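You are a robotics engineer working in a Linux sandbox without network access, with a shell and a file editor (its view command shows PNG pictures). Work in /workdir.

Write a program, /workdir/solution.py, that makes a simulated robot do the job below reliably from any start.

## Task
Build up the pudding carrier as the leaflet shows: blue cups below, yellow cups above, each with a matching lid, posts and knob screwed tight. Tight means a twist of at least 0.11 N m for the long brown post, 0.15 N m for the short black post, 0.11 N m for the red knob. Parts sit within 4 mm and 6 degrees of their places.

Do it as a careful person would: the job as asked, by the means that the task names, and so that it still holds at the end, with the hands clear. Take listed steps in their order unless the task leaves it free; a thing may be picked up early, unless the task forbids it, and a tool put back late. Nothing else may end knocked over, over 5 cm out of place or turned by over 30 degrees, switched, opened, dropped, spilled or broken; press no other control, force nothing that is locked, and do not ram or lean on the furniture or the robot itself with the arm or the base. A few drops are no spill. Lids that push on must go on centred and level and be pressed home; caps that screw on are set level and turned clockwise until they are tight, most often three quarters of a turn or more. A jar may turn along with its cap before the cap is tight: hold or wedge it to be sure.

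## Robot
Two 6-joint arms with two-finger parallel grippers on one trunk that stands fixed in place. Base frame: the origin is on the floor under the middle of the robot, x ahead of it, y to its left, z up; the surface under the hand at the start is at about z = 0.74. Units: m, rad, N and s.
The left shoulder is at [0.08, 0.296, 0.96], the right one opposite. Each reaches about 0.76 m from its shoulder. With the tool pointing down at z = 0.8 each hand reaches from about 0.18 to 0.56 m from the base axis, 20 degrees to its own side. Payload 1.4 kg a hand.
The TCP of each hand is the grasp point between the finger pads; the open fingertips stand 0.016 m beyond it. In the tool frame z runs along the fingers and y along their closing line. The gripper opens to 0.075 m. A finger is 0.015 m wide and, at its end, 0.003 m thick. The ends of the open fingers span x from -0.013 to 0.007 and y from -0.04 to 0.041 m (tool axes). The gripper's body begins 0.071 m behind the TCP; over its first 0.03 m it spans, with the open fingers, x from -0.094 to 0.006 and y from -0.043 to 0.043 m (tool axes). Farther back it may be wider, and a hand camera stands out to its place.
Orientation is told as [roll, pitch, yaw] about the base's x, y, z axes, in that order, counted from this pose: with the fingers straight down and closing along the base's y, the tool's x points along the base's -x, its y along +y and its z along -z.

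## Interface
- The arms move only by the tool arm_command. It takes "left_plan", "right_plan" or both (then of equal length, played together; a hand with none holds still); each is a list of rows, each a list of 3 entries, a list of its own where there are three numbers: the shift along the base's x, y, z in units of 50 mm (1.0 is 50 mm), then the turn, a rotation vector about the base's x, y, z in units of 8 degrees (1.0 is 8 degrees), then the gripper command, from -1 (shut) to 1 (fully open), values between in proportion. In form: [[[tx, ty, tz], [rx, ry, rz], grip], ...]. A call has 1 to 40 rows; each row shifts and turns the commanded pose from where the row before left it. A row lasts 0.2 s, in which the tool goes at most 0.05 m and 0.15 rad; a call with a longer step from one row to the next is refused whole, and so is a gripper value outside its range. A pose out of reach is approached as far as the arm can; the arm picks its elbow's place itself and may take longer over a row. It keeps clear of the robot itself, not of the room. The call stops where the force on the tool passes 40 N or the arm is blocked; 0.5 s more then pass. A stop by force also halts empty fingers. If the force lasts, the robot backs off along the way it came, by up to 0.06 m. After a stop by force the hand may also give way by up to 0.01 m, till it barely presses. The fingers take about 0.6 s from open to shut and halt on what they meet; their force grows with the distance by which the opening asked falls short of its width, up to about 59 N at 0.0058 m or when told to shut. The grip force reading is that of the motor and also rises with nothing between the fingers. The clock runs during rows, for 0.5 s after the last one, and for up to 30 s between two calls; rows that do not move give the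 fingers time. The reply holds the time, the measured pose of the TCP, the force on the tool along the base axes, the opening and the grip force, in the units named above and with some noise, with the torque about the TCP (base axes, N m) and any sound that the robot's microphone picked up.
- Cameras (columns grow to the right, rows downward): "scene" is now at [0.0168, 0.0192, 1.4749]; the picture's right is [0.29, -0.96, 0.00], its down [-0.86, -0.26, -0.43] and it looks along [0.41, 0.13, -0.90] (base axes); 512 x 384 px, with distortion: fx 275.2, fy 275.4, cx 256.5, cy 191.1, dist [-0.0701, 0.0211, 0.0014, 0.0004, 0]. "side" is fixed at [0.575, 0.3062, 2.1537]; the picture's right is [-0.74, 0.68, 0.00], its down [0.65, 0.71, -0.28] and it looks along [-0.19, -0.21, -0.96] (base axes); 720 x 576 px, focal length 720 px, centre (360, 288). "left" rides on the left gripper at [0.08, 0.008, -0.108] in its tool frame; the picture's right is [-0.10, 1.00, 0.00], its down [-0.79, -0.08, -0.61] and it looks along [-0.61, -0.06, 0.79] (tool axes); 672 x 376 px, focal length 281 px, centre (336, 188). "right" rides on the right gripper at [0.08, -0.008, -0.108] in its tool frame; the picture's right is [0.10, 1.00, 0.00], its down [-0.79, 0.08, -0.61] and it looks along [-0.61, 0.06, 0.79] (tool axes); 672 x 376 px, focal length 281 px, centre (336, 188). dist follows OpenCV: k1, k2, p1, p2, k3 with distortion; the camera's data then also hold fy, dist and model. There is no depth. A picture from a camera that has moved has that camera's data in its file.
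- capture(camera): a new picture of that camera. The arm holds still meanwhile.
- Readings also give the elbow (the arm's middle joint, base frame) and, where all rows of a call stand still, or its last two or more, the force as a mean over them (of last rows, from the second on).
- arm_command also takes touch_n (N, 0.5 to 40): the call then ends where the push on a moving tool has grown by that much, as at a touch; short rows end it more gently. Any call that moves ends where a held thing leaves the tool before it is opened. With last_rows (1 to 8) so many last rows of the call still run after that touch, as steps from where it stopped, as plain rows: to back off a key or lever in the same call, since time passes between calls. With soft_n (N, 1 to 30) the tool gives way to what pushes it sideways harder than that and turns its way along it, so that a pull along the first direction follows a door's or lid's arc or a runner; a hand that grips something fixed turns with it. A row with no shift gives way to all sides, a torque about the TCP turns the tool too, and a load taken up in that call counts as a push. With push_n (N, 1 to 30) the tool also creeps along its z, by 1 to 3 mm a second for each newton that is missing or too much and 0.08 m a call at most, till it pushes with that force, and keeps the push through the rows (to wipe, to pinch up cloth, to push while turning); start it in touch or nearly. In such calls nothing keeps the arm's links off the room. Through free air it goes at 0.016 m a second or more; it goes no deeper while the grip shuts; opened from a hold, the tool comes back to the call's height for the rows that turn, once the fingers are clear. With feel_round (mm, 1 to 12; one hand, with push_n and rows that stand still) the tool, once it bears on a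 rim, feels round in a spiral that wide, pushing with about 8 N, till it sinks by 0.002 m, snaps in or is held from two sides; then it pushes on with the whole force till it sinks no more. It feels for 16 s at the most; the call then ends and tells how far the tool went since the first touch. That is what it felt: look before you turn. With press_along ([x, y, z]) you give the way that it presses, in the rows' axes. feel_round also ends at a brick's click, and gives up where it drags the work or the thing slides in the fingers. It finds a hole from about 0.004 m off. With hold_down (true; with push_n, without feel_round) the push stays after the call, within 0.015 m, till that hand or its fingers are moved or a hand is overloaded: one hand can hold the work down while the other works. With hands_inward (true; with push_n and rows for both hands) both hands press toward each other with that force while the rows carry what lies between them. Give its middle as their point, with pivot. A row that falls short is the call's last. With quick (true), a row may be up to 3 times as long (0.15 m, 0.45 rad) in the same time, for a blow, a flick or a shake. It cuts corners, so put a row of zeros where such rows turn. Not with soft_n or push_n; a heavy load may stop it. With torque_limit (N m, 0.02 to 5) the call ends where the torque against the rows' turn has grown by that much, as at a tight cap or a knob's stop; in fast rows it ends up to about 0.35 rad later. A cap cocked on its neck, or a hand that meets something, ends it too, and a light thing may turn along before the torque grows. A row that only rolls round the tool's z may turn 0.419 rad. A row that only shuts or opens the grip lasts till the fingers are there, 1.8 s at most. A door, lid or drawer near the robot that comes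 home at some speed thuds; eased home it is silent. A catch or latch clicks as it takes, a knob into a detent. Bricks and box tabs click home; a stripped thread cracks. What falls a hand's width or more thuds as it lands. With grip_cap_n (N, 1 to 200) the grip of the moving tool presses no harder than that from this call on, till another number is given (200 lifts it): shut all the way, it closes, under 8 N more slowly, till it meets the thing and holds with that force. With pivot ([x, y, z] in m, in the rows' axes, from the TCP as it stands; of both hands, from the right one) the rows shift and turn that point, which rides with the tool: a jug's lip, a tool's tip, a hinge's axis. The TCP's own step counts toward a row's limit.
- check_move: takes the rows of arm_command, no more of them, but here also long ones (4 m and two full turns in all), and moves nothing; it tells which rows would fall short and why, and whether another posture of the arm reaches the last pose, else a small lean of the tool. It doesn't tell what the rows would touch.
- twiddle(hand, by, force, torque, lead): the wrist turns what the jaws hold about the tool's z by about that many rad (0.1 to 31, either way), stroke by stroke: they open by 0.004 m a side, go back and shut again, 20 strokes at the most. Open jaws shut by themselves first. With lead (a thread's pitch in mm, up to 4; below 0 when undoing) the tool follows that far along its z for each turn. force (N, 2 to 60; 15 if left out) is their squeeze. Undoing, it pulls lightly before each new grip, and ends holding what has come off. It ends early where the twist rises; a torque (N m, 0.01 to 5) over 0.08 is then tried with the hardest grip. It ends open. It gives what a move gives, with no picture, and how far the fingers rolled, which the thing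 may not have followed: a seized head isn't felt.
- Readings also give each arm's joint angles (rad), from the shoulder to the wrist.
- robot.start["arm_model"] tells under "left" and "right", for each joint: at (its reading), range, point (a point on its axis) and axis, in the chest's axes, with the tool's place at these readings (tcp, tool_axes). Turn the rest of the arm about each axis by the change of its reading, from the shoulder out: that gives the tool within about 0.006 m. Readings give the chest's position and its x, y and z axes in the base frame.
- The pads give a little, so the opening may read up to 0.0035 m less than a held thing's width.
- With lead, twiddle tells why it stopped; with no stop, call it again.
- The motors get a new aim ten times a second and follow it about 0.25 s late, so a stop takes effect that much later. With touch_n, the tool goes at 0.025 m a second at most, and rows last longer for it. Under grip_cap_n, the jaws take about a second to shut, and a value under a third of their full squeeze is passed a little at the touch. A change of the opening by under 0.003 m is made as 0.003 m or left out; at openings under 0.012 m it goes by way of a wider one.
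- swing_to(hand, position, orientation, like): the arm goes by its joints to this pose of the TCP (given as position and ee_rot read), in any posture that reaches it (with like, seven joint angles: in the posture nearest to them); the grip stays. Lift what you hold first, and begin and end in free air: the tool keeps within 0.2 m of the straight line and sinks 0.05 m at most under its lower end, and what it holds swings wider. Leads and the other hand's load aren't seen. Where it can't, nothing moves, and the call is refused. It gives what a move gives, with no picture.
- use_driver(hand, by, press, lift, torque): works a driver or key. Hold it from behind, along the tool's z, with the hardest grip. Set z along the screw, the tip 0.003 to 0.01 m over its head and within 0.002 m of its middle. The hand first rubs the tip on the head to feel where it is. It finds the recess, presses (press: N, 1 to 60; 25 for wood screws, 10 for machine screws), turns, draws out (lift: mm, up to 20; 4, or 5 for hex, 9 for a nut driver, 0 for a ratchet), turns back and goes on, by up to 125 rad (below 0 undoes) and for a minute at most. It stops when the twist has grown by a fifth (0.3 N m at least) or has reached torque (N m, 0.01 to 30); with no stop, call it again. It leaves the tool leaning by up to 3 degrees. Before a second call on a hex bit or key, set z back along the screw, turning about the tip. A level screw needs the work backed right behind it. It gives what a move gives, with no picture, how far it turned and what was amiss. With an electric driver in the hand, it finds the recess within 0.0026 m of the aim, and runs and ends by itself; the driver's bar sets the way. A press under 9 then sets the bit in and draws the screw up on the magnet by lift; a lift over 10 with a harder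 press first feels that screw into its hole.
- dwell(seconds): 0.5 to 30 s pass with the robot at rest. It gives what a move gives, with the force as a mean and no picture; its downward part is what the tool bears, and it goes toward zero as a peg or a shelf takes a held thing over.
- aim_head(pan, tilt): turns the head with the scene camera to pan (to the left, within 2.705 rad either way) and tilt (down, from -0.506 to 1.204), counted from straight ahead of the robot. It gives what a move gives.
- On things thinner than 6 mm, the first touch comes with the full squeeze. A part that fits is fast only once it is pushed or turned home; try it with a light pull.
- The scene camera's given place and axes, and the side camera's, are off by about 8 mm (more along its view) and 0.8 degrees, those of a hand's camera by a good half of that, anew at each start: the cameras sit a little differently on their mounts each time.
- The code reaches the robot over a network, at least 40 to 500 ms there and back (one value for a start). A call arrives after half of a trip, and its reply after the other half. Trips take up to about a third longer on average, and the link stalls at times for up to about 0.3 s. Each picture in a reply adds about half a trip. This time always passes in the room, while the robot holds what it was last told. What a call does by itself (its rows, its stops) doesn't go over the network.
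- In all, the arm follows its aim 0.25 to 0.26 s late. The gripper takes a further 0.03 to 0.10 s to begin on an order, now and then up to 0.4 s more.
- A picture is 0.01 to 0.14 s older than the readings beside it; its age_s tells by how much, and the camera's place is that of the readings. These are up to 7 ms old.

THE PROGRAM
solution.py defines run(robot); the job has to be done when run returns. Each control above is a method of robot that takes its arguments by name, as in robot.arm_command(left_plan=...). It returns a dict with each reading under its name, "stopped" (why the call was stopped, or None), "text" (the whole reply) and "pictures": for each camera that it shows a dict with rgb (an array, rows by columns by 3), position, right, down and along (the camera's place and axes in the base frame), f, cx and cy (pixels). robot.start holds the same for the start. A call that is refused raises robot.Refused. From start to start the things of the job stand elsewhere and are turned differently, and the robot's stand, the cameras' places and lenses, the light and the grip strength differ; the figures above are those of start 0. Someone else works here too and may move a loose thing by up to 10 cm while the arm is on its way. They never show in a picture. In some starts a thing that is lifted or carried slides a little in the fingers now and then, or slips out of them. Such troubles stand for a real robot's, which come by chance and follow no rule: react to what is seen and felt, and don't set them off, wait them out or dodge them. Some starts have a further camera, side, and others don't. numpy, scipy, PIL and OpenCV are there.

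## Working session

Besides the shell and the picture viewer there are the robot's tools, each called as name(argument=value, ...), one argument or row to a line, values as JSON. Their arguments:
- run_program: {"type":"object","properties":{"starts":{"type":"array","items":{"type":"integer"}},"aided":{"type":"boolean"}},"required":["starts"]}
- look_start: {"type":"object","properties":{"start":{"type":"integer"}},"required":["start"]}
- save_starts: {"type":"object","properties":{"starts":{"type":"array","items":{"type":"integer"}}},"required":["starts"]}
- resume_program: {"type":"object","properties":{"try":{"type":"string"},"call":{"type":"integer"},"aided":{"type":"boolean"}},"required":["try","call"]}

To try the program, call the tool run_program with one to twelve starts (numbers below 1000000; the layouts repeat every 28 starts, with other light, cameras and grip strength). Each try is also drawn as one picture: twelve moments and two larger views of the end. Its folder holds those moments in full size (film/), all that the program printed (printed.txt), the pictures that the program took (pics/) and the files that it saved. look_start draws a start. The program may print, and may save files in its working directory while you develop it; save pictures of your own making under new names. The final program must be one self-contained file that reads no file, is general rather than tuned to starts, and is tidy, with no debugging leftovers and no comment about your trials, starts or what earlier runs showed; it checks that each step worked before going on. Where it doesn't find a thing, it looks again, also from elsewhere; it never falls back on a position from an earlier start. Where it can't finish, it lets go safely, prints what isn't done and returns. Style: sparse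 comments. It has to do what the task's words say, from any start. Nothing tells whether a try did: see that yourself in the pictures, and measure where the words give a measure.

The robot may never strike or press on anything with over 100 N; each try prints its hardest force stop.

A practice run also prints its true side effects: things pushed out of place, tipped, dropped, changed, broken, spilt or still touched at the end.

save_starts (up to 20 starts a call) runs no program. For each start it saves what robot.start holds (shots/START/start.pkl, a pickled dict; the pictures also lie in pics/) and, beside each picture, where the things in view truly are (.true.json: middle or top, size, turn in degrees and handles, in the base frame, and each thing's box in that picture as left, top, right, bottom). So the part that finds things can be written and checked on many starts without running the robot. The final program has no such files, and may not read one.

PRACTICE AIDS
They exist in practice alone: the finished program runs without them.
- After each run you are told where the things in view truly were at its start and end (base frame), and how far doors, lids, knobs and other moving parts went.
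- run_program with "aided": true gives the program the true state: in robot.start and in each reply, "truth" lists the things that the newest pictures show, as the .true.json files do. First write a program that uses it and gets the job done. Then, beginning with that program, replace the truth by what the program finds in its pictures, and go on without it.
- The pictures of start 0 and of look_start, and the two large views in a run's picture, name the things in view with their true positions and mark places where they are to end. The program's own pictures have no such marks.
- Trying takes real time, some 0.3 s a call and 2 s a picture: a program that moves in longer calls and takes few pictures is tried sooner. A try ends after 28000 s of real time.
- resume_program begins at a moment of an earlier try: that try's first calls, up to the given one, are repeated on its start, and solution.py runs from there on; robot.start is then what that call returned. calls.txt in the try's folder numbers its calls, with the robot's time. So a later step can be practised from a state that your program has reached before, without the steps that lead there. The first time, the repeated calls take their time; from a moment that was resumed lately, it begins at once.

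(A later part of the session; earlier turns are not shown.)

```bash
cd /workdir/src; cat see.py world.py
```

```text
from body import *


def soft(x):
    return 1 / (1 + np.exp(-np.clip(x, -30, 30)))


def paint_planes(rgb):
    """How well each pixel matches each paint, from 0 to 1."""
    log = np.log(cv2.GaussianBlur(rgb, (0, 0), 0.5) + 8)
    a, b, light = log[..., 0] - log[..., 1], log[..., 1] - log[..., 2], log.max(2)
    blue = soft(-(a + b + 0.1) / 0.07)
    grey, lit = soft((0.4 - a - b) / 0.07) * (1 - blue), soft((light - 4.15) / 0.1)
    yellowish, reddish = soft((0.3 + 0.25 * b - a) / 0.04), soft((0.42 * a - b) / 0.04)
    return {BLUE: blue, YELLOW: soft((b - 0.72) / 0.07) * yellowish, RED: soft((a - 0.55) / 0.06) * reddish,
            BROWN: soft((a - 0.55) / 0.04) * (1 - reddish) * (1 - yellowish),
            WHITE: soft((0.45 - a - b) / 0.05) * (1 - blue) * soft((light - 4.5) / 0.1),
            PUDDING: soft((0.75 - a - b) / 0.07) * (1 - blue) * lit,
            BLACK: grey * (1 - lit), STEEL: grey * lit, DARK: (5.6 - light) * 0.8}


class Edges:
    """Points X on a model's edges, with their pixels, normals, weights and the paints on either side."""

    def __init__(self, X, uv, normal, depth, weight, paints, tag=None):
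        self.X, self.uv, self.normal, self.depth, self.weight, self.paints, self.tag = X, uv, normal, depth, weight, paints, tag


class Fit:
    """A pose in the camera's frame with the information H and the pull g that the edges give about it."""

    def __init__(self, T, H, g, edges, miss):
        self.T, self.H, self.g, self.edges, self.miss = T, H, g, edges, miss
        hits = np.minimum(2 * edges.match, 1) * np.exp(-0.5 * (miss / 0.9) ** 2)
        self.count = edges.weight.sum()
        self.share = hits @ edges.weight / self.count


class View:
    def __init__(self, picture, lens):
        self.lens, self.rgb = lens, picture["rgb"].astype(np.float32)
        self.planes = paint_planes(self.rgb)
        self.cover = np.full(self.rgb.shape[:2], 9, np.float32)

    def add_cover(self, blocks, grow):
        """Notes the depth of the robot's own parts, given as (block, pose in the camera's frame), grown by some pixels."""
        depth = np.full(self.cover[::2, ::2].shape, 9, np.float32)
        for block, T in blocks:
            X = apply(T, block.points)
            if X[:, 2].max() > 0.02:
                window = tuple(slice(s.start // 2, (s.stop + 1) // 2) for s in self.lens.window(X))
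                rays = self.lens.grid[::2, ::2][window]
                if rays.size:
                    depth[window] = np.minimum(depth[window], block.cast(inv(T)[:3, 3], rays @ T[:3, :3].astype(np.float32)))
        depth = depth.repeat(2, 0).repeat(2, 1)[:self.cover.shape[0], :self.cover.shape[1]]
        self.cover = np.minimum(self.cover, cv2.erode(depth, cv2.getStructuringElement(cv2.MORPH_ELLIPSE, (2 * grow + 1,) * 2)))

    def free(self, uv, depth):
        return (sample(self.cover, uv, cv2.INTER_NEAREST) > depth) & self.lens.inside(uv, 1)

    def project(self, T, X, tangents):
        C = apply(T, X)
        uv = self.lens.pixels(C)
        run = self.lens.pixels(C + 1e-4 * tangents @ T[:3, :3].T) - uv
        weight = np.minimum(1, np.linalg.norm(run, axis=1) * C[:, 2] / (1e-4 * self.lens.f[0]))
        return uv, unit(run)[:, ::-1] * [1, -1], C[:, 2], weight

    def edges(self, shape, T, others=()):
        step = 3 * max(apply(T, shape.middle)[2], 0.08) / self.lens.f[0]
        rows = shape.contours(inv(T)[:3, 3], step)
        seen = self.project(T, rows[:, :3], rows[:, 3:6])
        keep = (seen[2] > 0.03) & self.lens.inside(seen[0]) & self.free(seen[0], seen[2])
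        rows, (uv, normal, depth, weight) = rows[keep], (a[keep] for a in seen)
        rays = self.lens.rays(np.r_[uv - 0.6 * normal, uv + 0.6 * normal])
        hit, paints, owner = (a.reshape(2, -1) for a in cast_all([(shape, T), *others], rays))
        plain = paints[0] == paints[1]
        keep = (hit.min(0) > depth - 0.004) & ((owner == 0) & (hit < depth + 0.008)).any(0)
        keep &= ~plain | (paints[0] != NOTHING) & (hit.max(0) > hit.min(0) + 0.005)
        weight = weight * np.where(plain | np.isin(paints, (NOTHING, STEEL, WHITE)).all(0), 0.4, 1)
        return Edges(rows[keep, :3], uv[keep], normal[keep], depth[keep], weight[keep], paints[:, keep], rows[keep, 6])

    def finger_edges(self, width, T):
        X, tangents, inward = finger_outline(width)
        uv, normal, depth, weight = self.project(T, X, tangents)
        normal *= -np.sign(((self.lens.pixels(apply(T, X + 1e-4 * inward)) - uv) * normal).sum(1))[:, None]
        return Edges(X, uv, normal, 0 * depth, weight, np.outer([DARK, NOTHING], np.ones(len(X), int)))

    def search(self, edges, span):
        """Finds for each point the edge in the picture that has the right paints, within span pixels."""
        steps = np.arange(-span - 3, span + 3.1, 0.5)
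        points = edges.uv[:, None] + steps[:, None] * edges.normal[:, None]
        level, plain = np.zeros(points.shape[:2], np.float32), edges.paints[0] == edges.paints[1]
        for paint in set(np.unique(edges.paints)) - {NOTHING} | {DARK}:
            sign = (edges.paints[0] == paint).astype(np.float32) - (edges.paints[1] == paint) + 2.5 * (plain & (paint == DARK))
            if sign.any():
                level[sign != 0] += sign[sign != 0, None] * sample(self.planes[paint], points[sign != 0])
        fall = cv2.filter2D(level, -1, np.array([[1, 1, 1, 0, -1, -1, -1]], np.float32) / 3) * self.free(points, edges.depth[:, None])
        fall[plain] = np.abs(fall[plain])
        best = ((fall + 0.05) * np.exp(-0.5 * (steps / (span + 0.5)) ** 2) * (np.abs(steps) <= span)).argmax(1)
        offset, fine = steps[best], np.arange(-2.5, 2.6, 0.5)
        for _ in range(2):
            strip = sample(self.rgb, edges.uv[:, None] + (offset[:, None] + fine)[..., None] * edges.normal[:, None])
            contrast = strip[:, 8] - strip[:, 2]
            slope = np.maximum(np.einsum("nsc,nc->ns", strip[:, 2:] - strip[:, :-2], unit(contrast)), 0)
            slope = slope ** 2 * np.exp(-0.5 * (fine[1:-1] / 1.3) ** 2)
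            offset = offset + slope @ fine[1:-1] / (slope.sum(1) + 1e-6)
        edges.found = edges.uv + offset[:, None] * edges.normal
        edges.match = np.clip((fall[np.arange(len(best)), best] - 0.1) / 0.3, 0, 1)
        edges.trust = np.maximum(edges.match, 0.3 * (span <= 2)) * np.clip(np.linalg.norm(contrast, axis=1) / 20, 0, 1)

    def misses(self, edges, T):
        C = apply(T, edges.X)
        g = edges.normal * self.lens.f / C[:, 2:]
        g = np.c_[g, -(g * C[:, :2]).sum(1) / C[:, 2]] @ T[:3, :3]
        return ((edges.found - self.lens.pixels(C)) * edges.normal).sum(1), np.c_[g, np.cross(edges.X, g)]

    def fit(self, outline, prior, spread, spans, T=None):
        """The likeliest pose of a model whose edges outline(T) gives, from a prior pose with covariance spread."""
        T = prior if T is None else T
        for span in spans:
            edges = outline(T)
            if edges.weight.sum() < 6:
                return None
            self.search(edges, span)
            for last in (False, False, True):
                miss, J = self.misses(edges, T)
                w = edges.trust * edges.weight / ((1 + (miss / (0.3 * span + 0.2)) ** 2) * (0.5 + span / 6)) ** 2
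                H, g = J.T @ (w[:, None] * J), J.T @ (w * miss)
                if not last:
                    T = nudged(prior, spread @ np.linalg.solve(np.eye(6) + H @ spread, g + H @ between(prior, T)))
        return Fit(T, H, g, edges, miss)

    def render(self, shape, T, others=(), margin=0, stride=1):
        """The window round a thing, the paints that show of it there, and where nothing else is expected."""
        corners = apply(T, box((-shape.radius, shape.radius), (-shape.radius, shape.radius), (0, shape.height)))
        window = tuple(slice(s.start, s.stop, stride) for s in self.lens.window(corners, margin))
        rays = self.lens.grid[window]
        depth, paint, owner = (a.reshape(rays.shape[:2]) for a in cast_all([(shape, T), *others], rays.reshape(-1, 3)))
        own = (owner == 0) & (depth < self.cover[window])
        return window, paint * own, (owner < 0) & (self.cover[window] > 8)

    def likeness(self, kind, T, others):
        """The share of a thing's pixels that have its paints, less the same paint spilling round it."""
        pixels = self.lens.f[0] * kind.shape.radius / max(apply(T, kind.shape.middle)[2], 0.05)
        window, paint, empty = self.render(kind.shape, T, others, 8, int(pixels / 14) + 1)
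        if (paint > 0).sum() < 12:
            return 0.0
        paints = [p for p in np.unique(paint) if p not in (NOTHING, STEEL)] or [kind.paint]
        weights = np.array([min((paint == p).sum(), 30) + 1 for p in paints])
        shares = [self.planes[p][window][paint == p].sum() / max((paint == p).sum(), 1) for p in paints]
        match = np.exp(np.log(np.add(shares, 0.01)) @ weights / weights.sum())
        near, far = (cv2.dilate((paint > 0).astype(np.uint8), np.ones((k, k))) > 0 for k in (3, 9))
        band = far & ~near & empty
        spill, paper = (self.planes[p][window][band].sum() / (band.sum() + 10) for p in (kind.paint, WHITE))
        return match - 0.7 * spill - 3 * max(paper - 0.55, 0)

    def slide(self, shape, T, span, planes=None):
        """Shifts a thing in the picture by up to span pixels to where its paints fit best; gives pose and score."""
        middle = apply(T, shape.middle)
        stride = int(self.lens.f[0] * shape.reach / max(middle[2], 0.05) / 18) + 1
        uv = self.lens.pixels(apply(T, box((-shape.radius, shape.radius), (-shape.radius, shape.radius), (0, shape.height))))
        low, high = np.maximum(uv.min(0) - 2 * stride, -span), np.minimum(uv.max(0) + 2 * stride, self.lens.size + span)
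        if (high < low + 3 * stride).any():
            return T, 0.0
        n = int(np.ceil(span / stride))
        grid = np.stack(np.meshgrid(*(np.arange(a - n * stride, b + n * stride, stride) for a, b in zip(low, high))), -1)
        inner = grid[n:-n, n:-n]
        paint = cast_all([(shape, T)], self.lens.rays(inner.reshape(-1, 2)))[1].reshape(inner.shape[:2])
        free, score, total = self.free(grid, middle[2]), np.zeros((2 * n + 1,) * 2), 1e-9
        for p in set(np.unique(paint)) - {NOTHING, STEEL}:
            weight = 0.3 if p in (WHITE, PUDDING) else 1
            seen = (sample((planes or self.planes)[p], grid) - 0.4) * free
            score += weight * cv2.matchTemplate(seen, cv2.GaussianBlur((paint == p).astype(np.float32), (0, 0), 0.8), cv2.TM_CCORR)
            total += weight * (paint == p).sum()
        y, x = np.unravel_index(score.argmax(), score.shape)
        target = self.lens.rays(self.lens.pixels(middle) + stride * np.array([x - n, y - n]))
        return pose(exp_rot(np.cross(unit(middle), unit(target)))) @ T, score.max() * (stride * middle[2] / self.lens.f[0]) ** 2
from see import *

STAND = box((-0.2, 0.162), (-0.43, 0.43), (0.6, 0.865))
WORK_AREA = np.array([(0.14, -0.64, 0.72), (0.8, 0.64, 0.85)])
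DEGREE = np.pi / 180

# How a joint's true angle differs from its reading (mrad, mean and spread): an offset, sag per N m,
# backlash by the last direction, wind-up per 10 mrad of lag, and a part that drifts as the arm moves.
BEND_MEAN = np.array([[0, 0, 0, -20, 0, 0], [0, 0.8, 0, 5.5, 10, 0], [-1, -0.1, -0.2, -0.3, -0.7, -0.5],
                      [-3, -0.4, -0.2, -0.1, -1, -0.3], [0] * 6]) / 1000
BEND_SPREAD = np.array([[20, 20, 20, 45, 30, 30], [0, 1.2, 1.5, 5, 6, 3], [1] * 6, [2, 1, 1, 1, 1, 1], [1, 1, 1, 1.5, 1.5, 1.5]]) / 1000


def spread_of(shift, turn):
    return np.diag(np.r_[np.ones(3) * shift, np.ones(3) * turn] ** 2)


def tilt_of(T):
    return np.arccos(np.clip(T[..., 2, 2], -1, 1))


class Node:
    """An estimated pose T, in the room or in the hand of the parent arm, with six slots in the filter's state."""

    def __init__(self, T, slot, parent=None):
        self.T, self.slot, self.parent = T, slot, parent

    @property
    def pose(self):
        return self.T if self.parent is None else self.parent.tool @ self.T

    def twists(self, size):
        J = np.zeros((6, size)) if self.parent is None else self.parent.twists(size)
        J[:, self.slot] = adjoint(self.pose)
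        return J


class Thing(Node):
    def __init__(self, kind, T, slot):
        super().__init__(T, slot)
        self.kind, self.shape = kind, kind.shape
        self.sightings, self.seen_at, self.settled, self.placed = 0, -1, False, False

    @property
    def middle(self):
        return apply(self.pose, self.shape.middle)


class ArmModel:
    """Where an arm truly is, given its readings."""

    def __init__(self, hand, world):
        self.hand, self.bend, self.slot = hand, BEND_MEAN.copy(), world.allot(np.diag(BEND_SPREAD.ravel() ** 2))
        self.shoulder = pose(None, (0.06, 0.3 * SIDE[hand], SHOULDER_Z))
        self.root = Node(self.shoulder, world.allot(spread_of(0.006, 0.009)))
        self.camera = Node(camera_mount(hand), world.allot(spread_of([0.003, 0.003, 0.006], 0.006)), self)
        self.q, self.way, self.lag, self.width = None, np.zeros(6), np.zeros(6), 0.075

    @property
    def placement(self):
        return self.root.T @ inv(self.shoulder)

    def joints(self, T):
        """The readings at which the tool truly has the poses T, and the room to the joints' limits."""
        return ik(self.hand, inv(self.placement) @ T, self.error)

    def tools(self, q):
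        return self.placement @ fk(self.hand, q + self.error)

    def refresh(self):
        self.load = np.array([np.ones(6), gravity_torques(self.hand, self.q), self.way, 100 * np.clip(self.lag, -0.02, 0.02), np.ones(6)])
        self.error = (self.bend * self.load).sum(0)
        points, axes, T = chain(self.hand, self.q + self.error)
        self.points, self.axes, self.tool = apply(self.placement, points), axes @ self.root.T[:3, :3].T, self.placement @ T

    def twists(self, size):
        J = self.root.twists(size)
        J[:, self.slot] = np.tile(np.c_[np.cross(self.points, self.axes), self.axes].T, len(self.load)) * self.load.ravel()
        return J

    def blocks(self):
        ends = apply(self.placement, link_ends(self.hand, self.q + self.error))
        links = [(Block(rod(a, b, r + 0.008)), np.eye(4)) for a, b, r in zip(ends, ends[1:], LINK_RADII)]
        return hand_blocks(self.tool, self.width), links


class World:
    """One Kalman filter over the arms' errors, the cameras' mounts and the poses of all things."""

    def __init__(self):
        self.P, self.things, self.spare, self.lenses, self.clock = np.zeros((0, 0)), [], [], {}, 0
        self.arms = {hand: ArmModel(hand, self) for hand in SIDE}
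        self.head, self.head_given = Node(np.eye(4), self.allot(spread_of(0.008, 0.012))), np.eye(4)

    def allot(self, spread):
        if self.spare:
            slot = self.spare.pop()
            self.P[slot], self.P[:, slot] = 0, 0
        else:
            slot = slice(len(self.P), len(self.P) + len(spread))
< truncated lines 278-352 >
...ode.pose if frame is None else inv(frame.pose) @ node.pose
        turn = inv(T) @ now
        self.measure(node, frame, T @ pose(rot(2, np.arctan2(turn[1, 0], turn[0, 0]))), np.diag(np.power(spreads, -2.0)))

    def settle(self, thing):
        """A thing that stands nearly upright and nearly on the board or table does so exactly."""
        T, spread = thing.pose, np.sqrt(np.diag(self.spread(thing)))
        level = min((BOARD, TABLE), key=lambda z: abs(z - T[2, 3]))
        sure = spread[2] < 0.003 and spread[3:5].max() < 4 * DEGREE
        if sure and tilt_of(T) < 5 * DEGREE and abs(T[2, 3] - level) < 0.0035:
            self.pin(thing, None, pose(None, (*T[:2, 3], level)), [1, 1, 0.0006, 0.006, 0.006, 9])
            thing.settled = True

    def open_view(self, name, picture):
        if name not in self.lenses:
            self.lenses[name] = Lens(picture)
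        view = View(picture, self.lenses[name])
        if name in SIDE:
            arm = self.arms[name]
            view.camera = arm.camera
            arm.q = ik(name, given_camera(picture) @ inv(camera_mount(name)))[0]
            arm.refresh()
            if np.trace(self.P[arm.camera.slot, arm.camera.slot][:3, :3]) > 0.002 ** 2:
                self.find_mount(view, arm)
        else:
            view.camera, step = self.head, inv(self.head_given) @ given_camera(picture)
            self.head.T, self.head_given = self.head.T @ step, given_camera(picture)
            turn = np.linalg.norm(log_rot(step[:3, :3]))
            self.loosen(self.head, 0.0003 + 0.005 * min(turn, 1), 0.0005 + 0.008 * min(turn, 1))
        back = inv(view.camera.pose)
        view.add_cover([(Block(STAND), back)], 6)
        for hand, arm in self.arms.items():
            own, links = ([(block, back @ T) for block, T in blocks] for blocks in arm.blocks())
            if hand == name:
                view.add_cover(own[:len(FINGER_BLOCKS) + 2], 2)
            else:
                view.add_cover(own + links, 5)
        return view

    def find_mount(self, view, arm):
        """Measures how a camera sits on its hand from the outline of the fingers."""
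        prior = inv(arm.camera.T)
        edges = view.finger_edges(arm.width, prior)
        shifts = box(*(np.arange(-n, n + 1, 2) for n in (10, 10, 16))) / 1000
        uv, dark = view.lens.pixels(apply(prior, edges.X) + shifts[:, None]), cv2.GaussianBlur(view.planes[DARK], (0, 0), 1.5)
        step = np.clip(sample(dark, uv - 3 * edges.normal) - sample(dark, uv + 3 * edges.normal), -0.4, 0.4)
        fingers = Node(np.eye(4), slice(0, 0), arm)
        fingers.twists = arm.twists
        fit = view.fit(lambda T: view.finger_edges(arm.width, T), prior, self.spread(fingers, arm.camera), (6, 4, 3, 2, 2),
                       shifted(prior, shifts[step.mean(1).argmax()]))
        if fit and fit.share > 0.5:
            self.measure(fingers, arm.camera, fit.T, fit.H / 4, fit.g / 4, spread_of(0.0005, 0.002))

    def others(self, view, thing, T):
        """The other things that may overlap with one at T in the picture, as (shape, pose in the camera's frame)."""
        back, middle, out = inv(view.camera.pose), apply(T, thing.shape.middle), []
        for other in self.things:
            there = apply(back, other.middle)
            apart = np.arccos(np.clip(unit(middle) @ unit(there), -1, 1))
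            if other is not thing and apart < 1.3 * (thing.shape.reach / np.linalg.norm(middle) + other.shape.reach / np.linalg.norm(there)) + 0.05:
                out.append((other.shape, back @ other.pose))
        return out

    @staticmethod
    def view_noise(shape, T):
        """What a single view can't tell about a pose however many edges it shows, in the thing's own axes."""
        middle = apply(T, shape.middle)
        far, sight = np.linalg.norm(middle), unit(middle) @ T[:3, :3]
        noise = spread_of(0.0001 + 0.0009 * far, 0.0007 * far / shape.reach + 0.001)
        noise[:3, :3] += np.outer(sight, sight) * (0.002 * far + 0.0006 * far ** 2 / shape.reach) ** 2
        lever = adjoint(pose(None, shape.middle))
        return lever @ noise @ lever.T

    def attempt(self, view, thing, prior, spread, start=None):
        """Fits a thing in a view from a prior pose in the camera's frame; the fit gets a score from 0 to 1."""
        shape, T = thing.shape, prior if start is None else start
        far = max(np.linalg.norm(apply(T, shape.middle)), 0.05)
        doubt = view.lens.f[0] / far * np.sqrt(np.trace(spread[:3, :3]) + shape.reach ** 2 * np.trace(spread[3:5, 3:5]))
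        size = view.lens.f[0] * shape.radius / far
        if start is None and doubt > 6:
            T = view.slide(shape, T, min(3 * doubt, 70))[0]
        spans = [s for s in (12, 8, 5, 3) if s <= max(3, min(3 * doubt, 0.3 * size + 2))] + [2, 2]
        others = self.others(view, thing, T)
        fit = view.fit(lambda T: view.edges(shape, T, others), prior, spread + self.view_noise(shape, T), spans, T)
        if fit:
            fit.likeness = view.likeness(thing.kind, fit.T, others)
            fit.score, fit.size = 0.65 * fit.share + 0.35 * fit.likeness, size
        return fit

    def accept(self, view, thing, fit):
        self.measure(thing, view.camera, fit.T, fit.H / 3, fit.g / 3, self.view_noise(thing.shape, fit.T))
        if fit.size > 12 and fit.count > 25:
            thing.sightings, thing.seen_at, thing.fit = thing.sightings + 1, self.clock, fit
        if thing.parent is None and not (thing.settled or thing.placed):
            self.settle(thing)

    def showing(self, view, thing):
        """The share of a thing's outline that the view should show."""
        T = inv(view.camera.pose) @ thing.pose
        middle = apply(T, thing.shape.middle)
        if middle[2] < 0.03 or not view.lens.inside(view.lens.pixels(middle), -view.lens.f[0] * thing.shape.reach / middle[2]):
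            return 0.0
        X = apply(T, thing.shape.contours(inv(T)[:3, 3], 0.006)[:, :3])
        free = view.free(view.lens.pixels(X), X[:, 2]) & (X[:, 2] > 0.03)
        return (free & (cast_all(self.others(view, thing, T), X / np.maximum(X[:, 2:], 1e-3))[0] > X[:, 2] - 0.002)).mean()

    def track(self, view, thing):
        """Follows a known thing in a view. One that has plainly gone from its place is forgotten."""
        showing = self.showing(view, thing)
        if showing < (0.12 if thing.kind.folds else 0.3):
            return
        prior = inv(view.camera.pose) @ thing.pose
        spread = self.spread(thing, view.camera)
        fit = self.attempt(view, thing, prior, spread)
        score = fit.score if fit else 0
        if not (thing.sightings or thing.kind.folds or thing.parent):
            if fit and fit.size > 12 and showing > 0.55:
                view.doubtful.append((thing, score, fit.likeness))
            return
        if score < 0.72 and thing.kind.name != "base" and (fit is None or fit.size > 12):
            wide = spread_of(0.005, 8 * DEGREE)
            second = self.attempt(view, thing, prior, spread + wide)
            if second and second.count > 25 and second.score > max(score + 0.12, 0.62):
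                self.P[thing.slot, thing.slot] += wide
                fit, score, thing.settled = second, second.score, False
        if score > 0.55:
            self.accept(view, thing, fit)
        elif showing > 0.55 and thing.parent is None and thing.kind.name != "base":
            view.doubtful.append((thing, score, view.likeness(thing.kind, prior, self.others(view, thing, prior))))

    def guesses(self, view, kind, uv):
        """The ways in which a thing may rest at a pixel, as (pose, spread)."""
        camera = view.camera.pose
        ray, out = camera[:3, :3] @ view.lens.rays(uv), []
        for rest in kind.rests:
            if rest == 0:
                ways = [(rot(2, a), BOARD - 0.003) for a in np.arange(4 if kind.folds else 1) * np.pi / 6]
                spread = spread_of([0.03, 0.03, 0.006], [0.05, 0.05, 0.3 * bool(kind.folds)])
            else:
                ways = [(rot(2, a) @ rot(1, rest), 0.748) for a in np.arange(12 if rest < 3 else 1) * np.pi / 6]
                spread = spread_of([0.03, 0.03, 0.006], [0.2, 0.2, 0])
            for R, level in ways:
                height = level - kind.shape.lowest(rest) + R[2] @ kind.shape.middle
                middle = camera[:3, 3] + ray * (height - camera[2, 3]) / ray[2]
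                T, S = pose(R, middle - R @ kind.shape.middle), spread.copy()
                S[:3, :3] = R.T @ S[:3, :3] @ R
                lever = adjoint(pose(None, kind.shape.middle))
                out.append((T, lever @ S @ lever.T, rest))
        return out

    def identify(self, view, kinds, uv, planes):
        """The best explanation of a patch of paint: (fit, thing, spread) or None."""
        back, tries = inv(view.camera.pose), []
        J = view.camera.twists(len(self.P))
        unsure = J @ self.P @ J.T
        for kind in kinds:
            ranked = []
            for T, spread, rest in self.guesses(view, kind, uv):
                span = view.lens.f[0] * kind.shape.reach / max(apply(back @ T, kind.shape.middle)[2], 0.05) * 0.7
                start, score = view.slide(kind.shape, back @ T, span, planes)
                ranked.append((score, rest, Thing(kind, T, None), spread, start))
            ranked.sort(key=lambda r: -r[0])
            tries += [r for r in ranked if r[1] == 0][:2] + [r for r in ranked if r[1] > 0][:4]
        best = None
        for _, rest, thing, spread, start in sorted(tries, key=lambda r: r[1] > 0):
            A = adjoint(inv(thing.T))
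            fit = self.attempt(view, thing, back @ thing.T, spread + A @ unsure @ A.T, start)
            if fit and fit.count > 14:
                there = view.camera.pose @ fit.T
                low = there[2, 3] + thing.shape.lowest(tilt_of(there))
                fit.rank = fit.score + 0.05 * np.log(fit.count) + 0.02 * (rest == 0) - 0.05 * (rest > 2)
                fit.rank -= 20 * max(abs(low - 0.747) - 0.018, 0) + 0.5 * max(abs(tilt_of(there) - rest) - 0.25, 0)
                if best is None or fit.rank > best[0].rank:
                    best = fit, thing, spread
                if fit.score > 0.9 and fit.size > 14:
                    break
        return best if best and best[0].score > 0.62 and best[0].likeness > 0.45 and best[0].rank > 0.78 else None

    def unexplained(self, view):
        """The pixels of the work area that show no known thing, and how many metres each spans."""
        camera = view.camera.pose
        rays = view.lens.grid @ camera[:3, :3].T.astype(np.float32)
        depth = (0.765 - camera[2, 3]) / np.minimum(rays[..., 2], -1e-3)
        spots = camera[:3, 3] + rays * depth[..., None]
        free = ((spots > WORK_AREA[0]) & (spots < WORK_AREA[1])).all(-1) & (view.cover > 8) & (depth < 1.1)
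        for thing in self.things:
            self.explain(view, thing, free)
        return free, depth / view.lens.f[0]

    @staticmethod
    def explain(view, thing, free):
        T = inv(view.camera.pose) @ thing.pose
        if apply(T, thing.shape.middle)[2] > 0.02:
            window, paint, empty = view.render(thing.shape, T, (), 4, 2)
            if empty.size:
                area = free[window[0].start:window[0].stop, window[1].start:window[1].stop]
                covered = cv2.dilate((~empty).astype(np.uint8), np.ones((3, 3))).repeat(2, 0).repeat(2, 1)
                area &= covered[:area.shape[0], :area.shape[1]] == 0

    def discover(self, view, kinds):
        free, scale = self.unexplained(view)
        for paint in dict.fromkeys(kind.paint for kind in kinds):
            group = [kind for kind in kinds if kind.paint == paint]
            radius = min(kind.shape.radius for kind in group)
            fresh, failures = free.copy(), 0
            while failures < 3 and fresh.any():
                size = max(int(radius / np.median(scale[fresh])), 2)
                mask = ((view.planes[paint] > 0.5) & fresh & free).astype(np.float32)
                dense = cv2.blur(cv2.blur(mask, (size + 1,) * 2), (size + 1,) * 2) * mask
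                y, x = np.unravel_index(dense.argmax(), dense.shape)
                if dense[y, x] < 0.25:
                    break
                planes = {p: np.where(free, plane, np.minimum(plane, 0.4)) for p, plane in view.planes.items()}
                found = self.identify(view, group, np.array([x, y], float), planes)
                if found and self.admit(view, *found):
                    self.explain(view, found[1], free)
                else:
                    failures += 1
                fresh &= np.hypot(*np.ogrid[-y:fresh.shape[0] - y, -x:fresh.shape[1] - x]) > (0.5 if found else 1.3) * size

    def admit(self, view, fit, thing, spread):
        middle = apply(view.camera.pose @ fit.T, thing.shape.middle)
        if box_distance(middle, *WORK_AREA) > 0 or any(t.shape.distance(apply(inv(t.pose), middle)) < 0.004 for t in self.things):
            return False
        if thing.kind.name == "base":
            thing.T, spread = pose(thing.T[:3, :3], (*thing.T[:2, 3], BOARD)), spread_of([0.03, 0.03, 1e-4], [1e-4, 1e-4, 0.3])
        thing.slot = self.allot(spread)
        self.things.append(thing)
        self.accept(view, thing, fit)
        return True

    def wanted(self):
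        """The kinds of which fewer things are known for sure than there are."""
        return [kind for kind in KINDS.values() if sum(t.sightings > 1 for t in self.of(kind.name)) < kind.count]

    def observe(self, name, picture, only=None):
        self.clock += 1
        view = self.open_view(name, picture)
        view.doubtful, eye = [], view.camera.pose[:3, 3]
        things = [t for t in self.things if only is None or t in only]
        for thing in sorted(things, key=lambda t: (t.kind.name != "base", not t.placed, np.linalg.norm(t.middle - eye) / t.shape.radius)):
            self.track(view, thing)
        for thing, score, likeness in view.doubtful:
            self.reconsider(view, thing, score, likeness)
        if only is None:
            self.discover(view, [kind for kind in self.wanted() if not (kind.folds and self.of(kind.name))])
        return view

    def reconsider(self, view, thing, score, likeness):
        """A thing doesn't look as expected: it lies another way, or it has gone."""
        self.things.remove(thing)
        kinds = [kind for kind in KINDS.values() if kind.paint == thing.kind.paint and kind.name != "base"]
        uv = view.lens.pixels(apply(inv(view.camera.pose), thing.middle))
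        free = self.unexplained(view)[0]
        planes = {p: np.where(free, plane, np.minimum(plane, 0.4)) for p, plane in view.planes.items()}
        found = None if thing.placed else self.identify(view, kinds, uv, planes)
        if (found and found[0].size > 12 and self.admit(view, *found)) or likeness < 0.1 or thing.sightings == 0 and score < 0.4:
            self.spare.append(thing.slot)
        else:
            self.things.append(thing)
```

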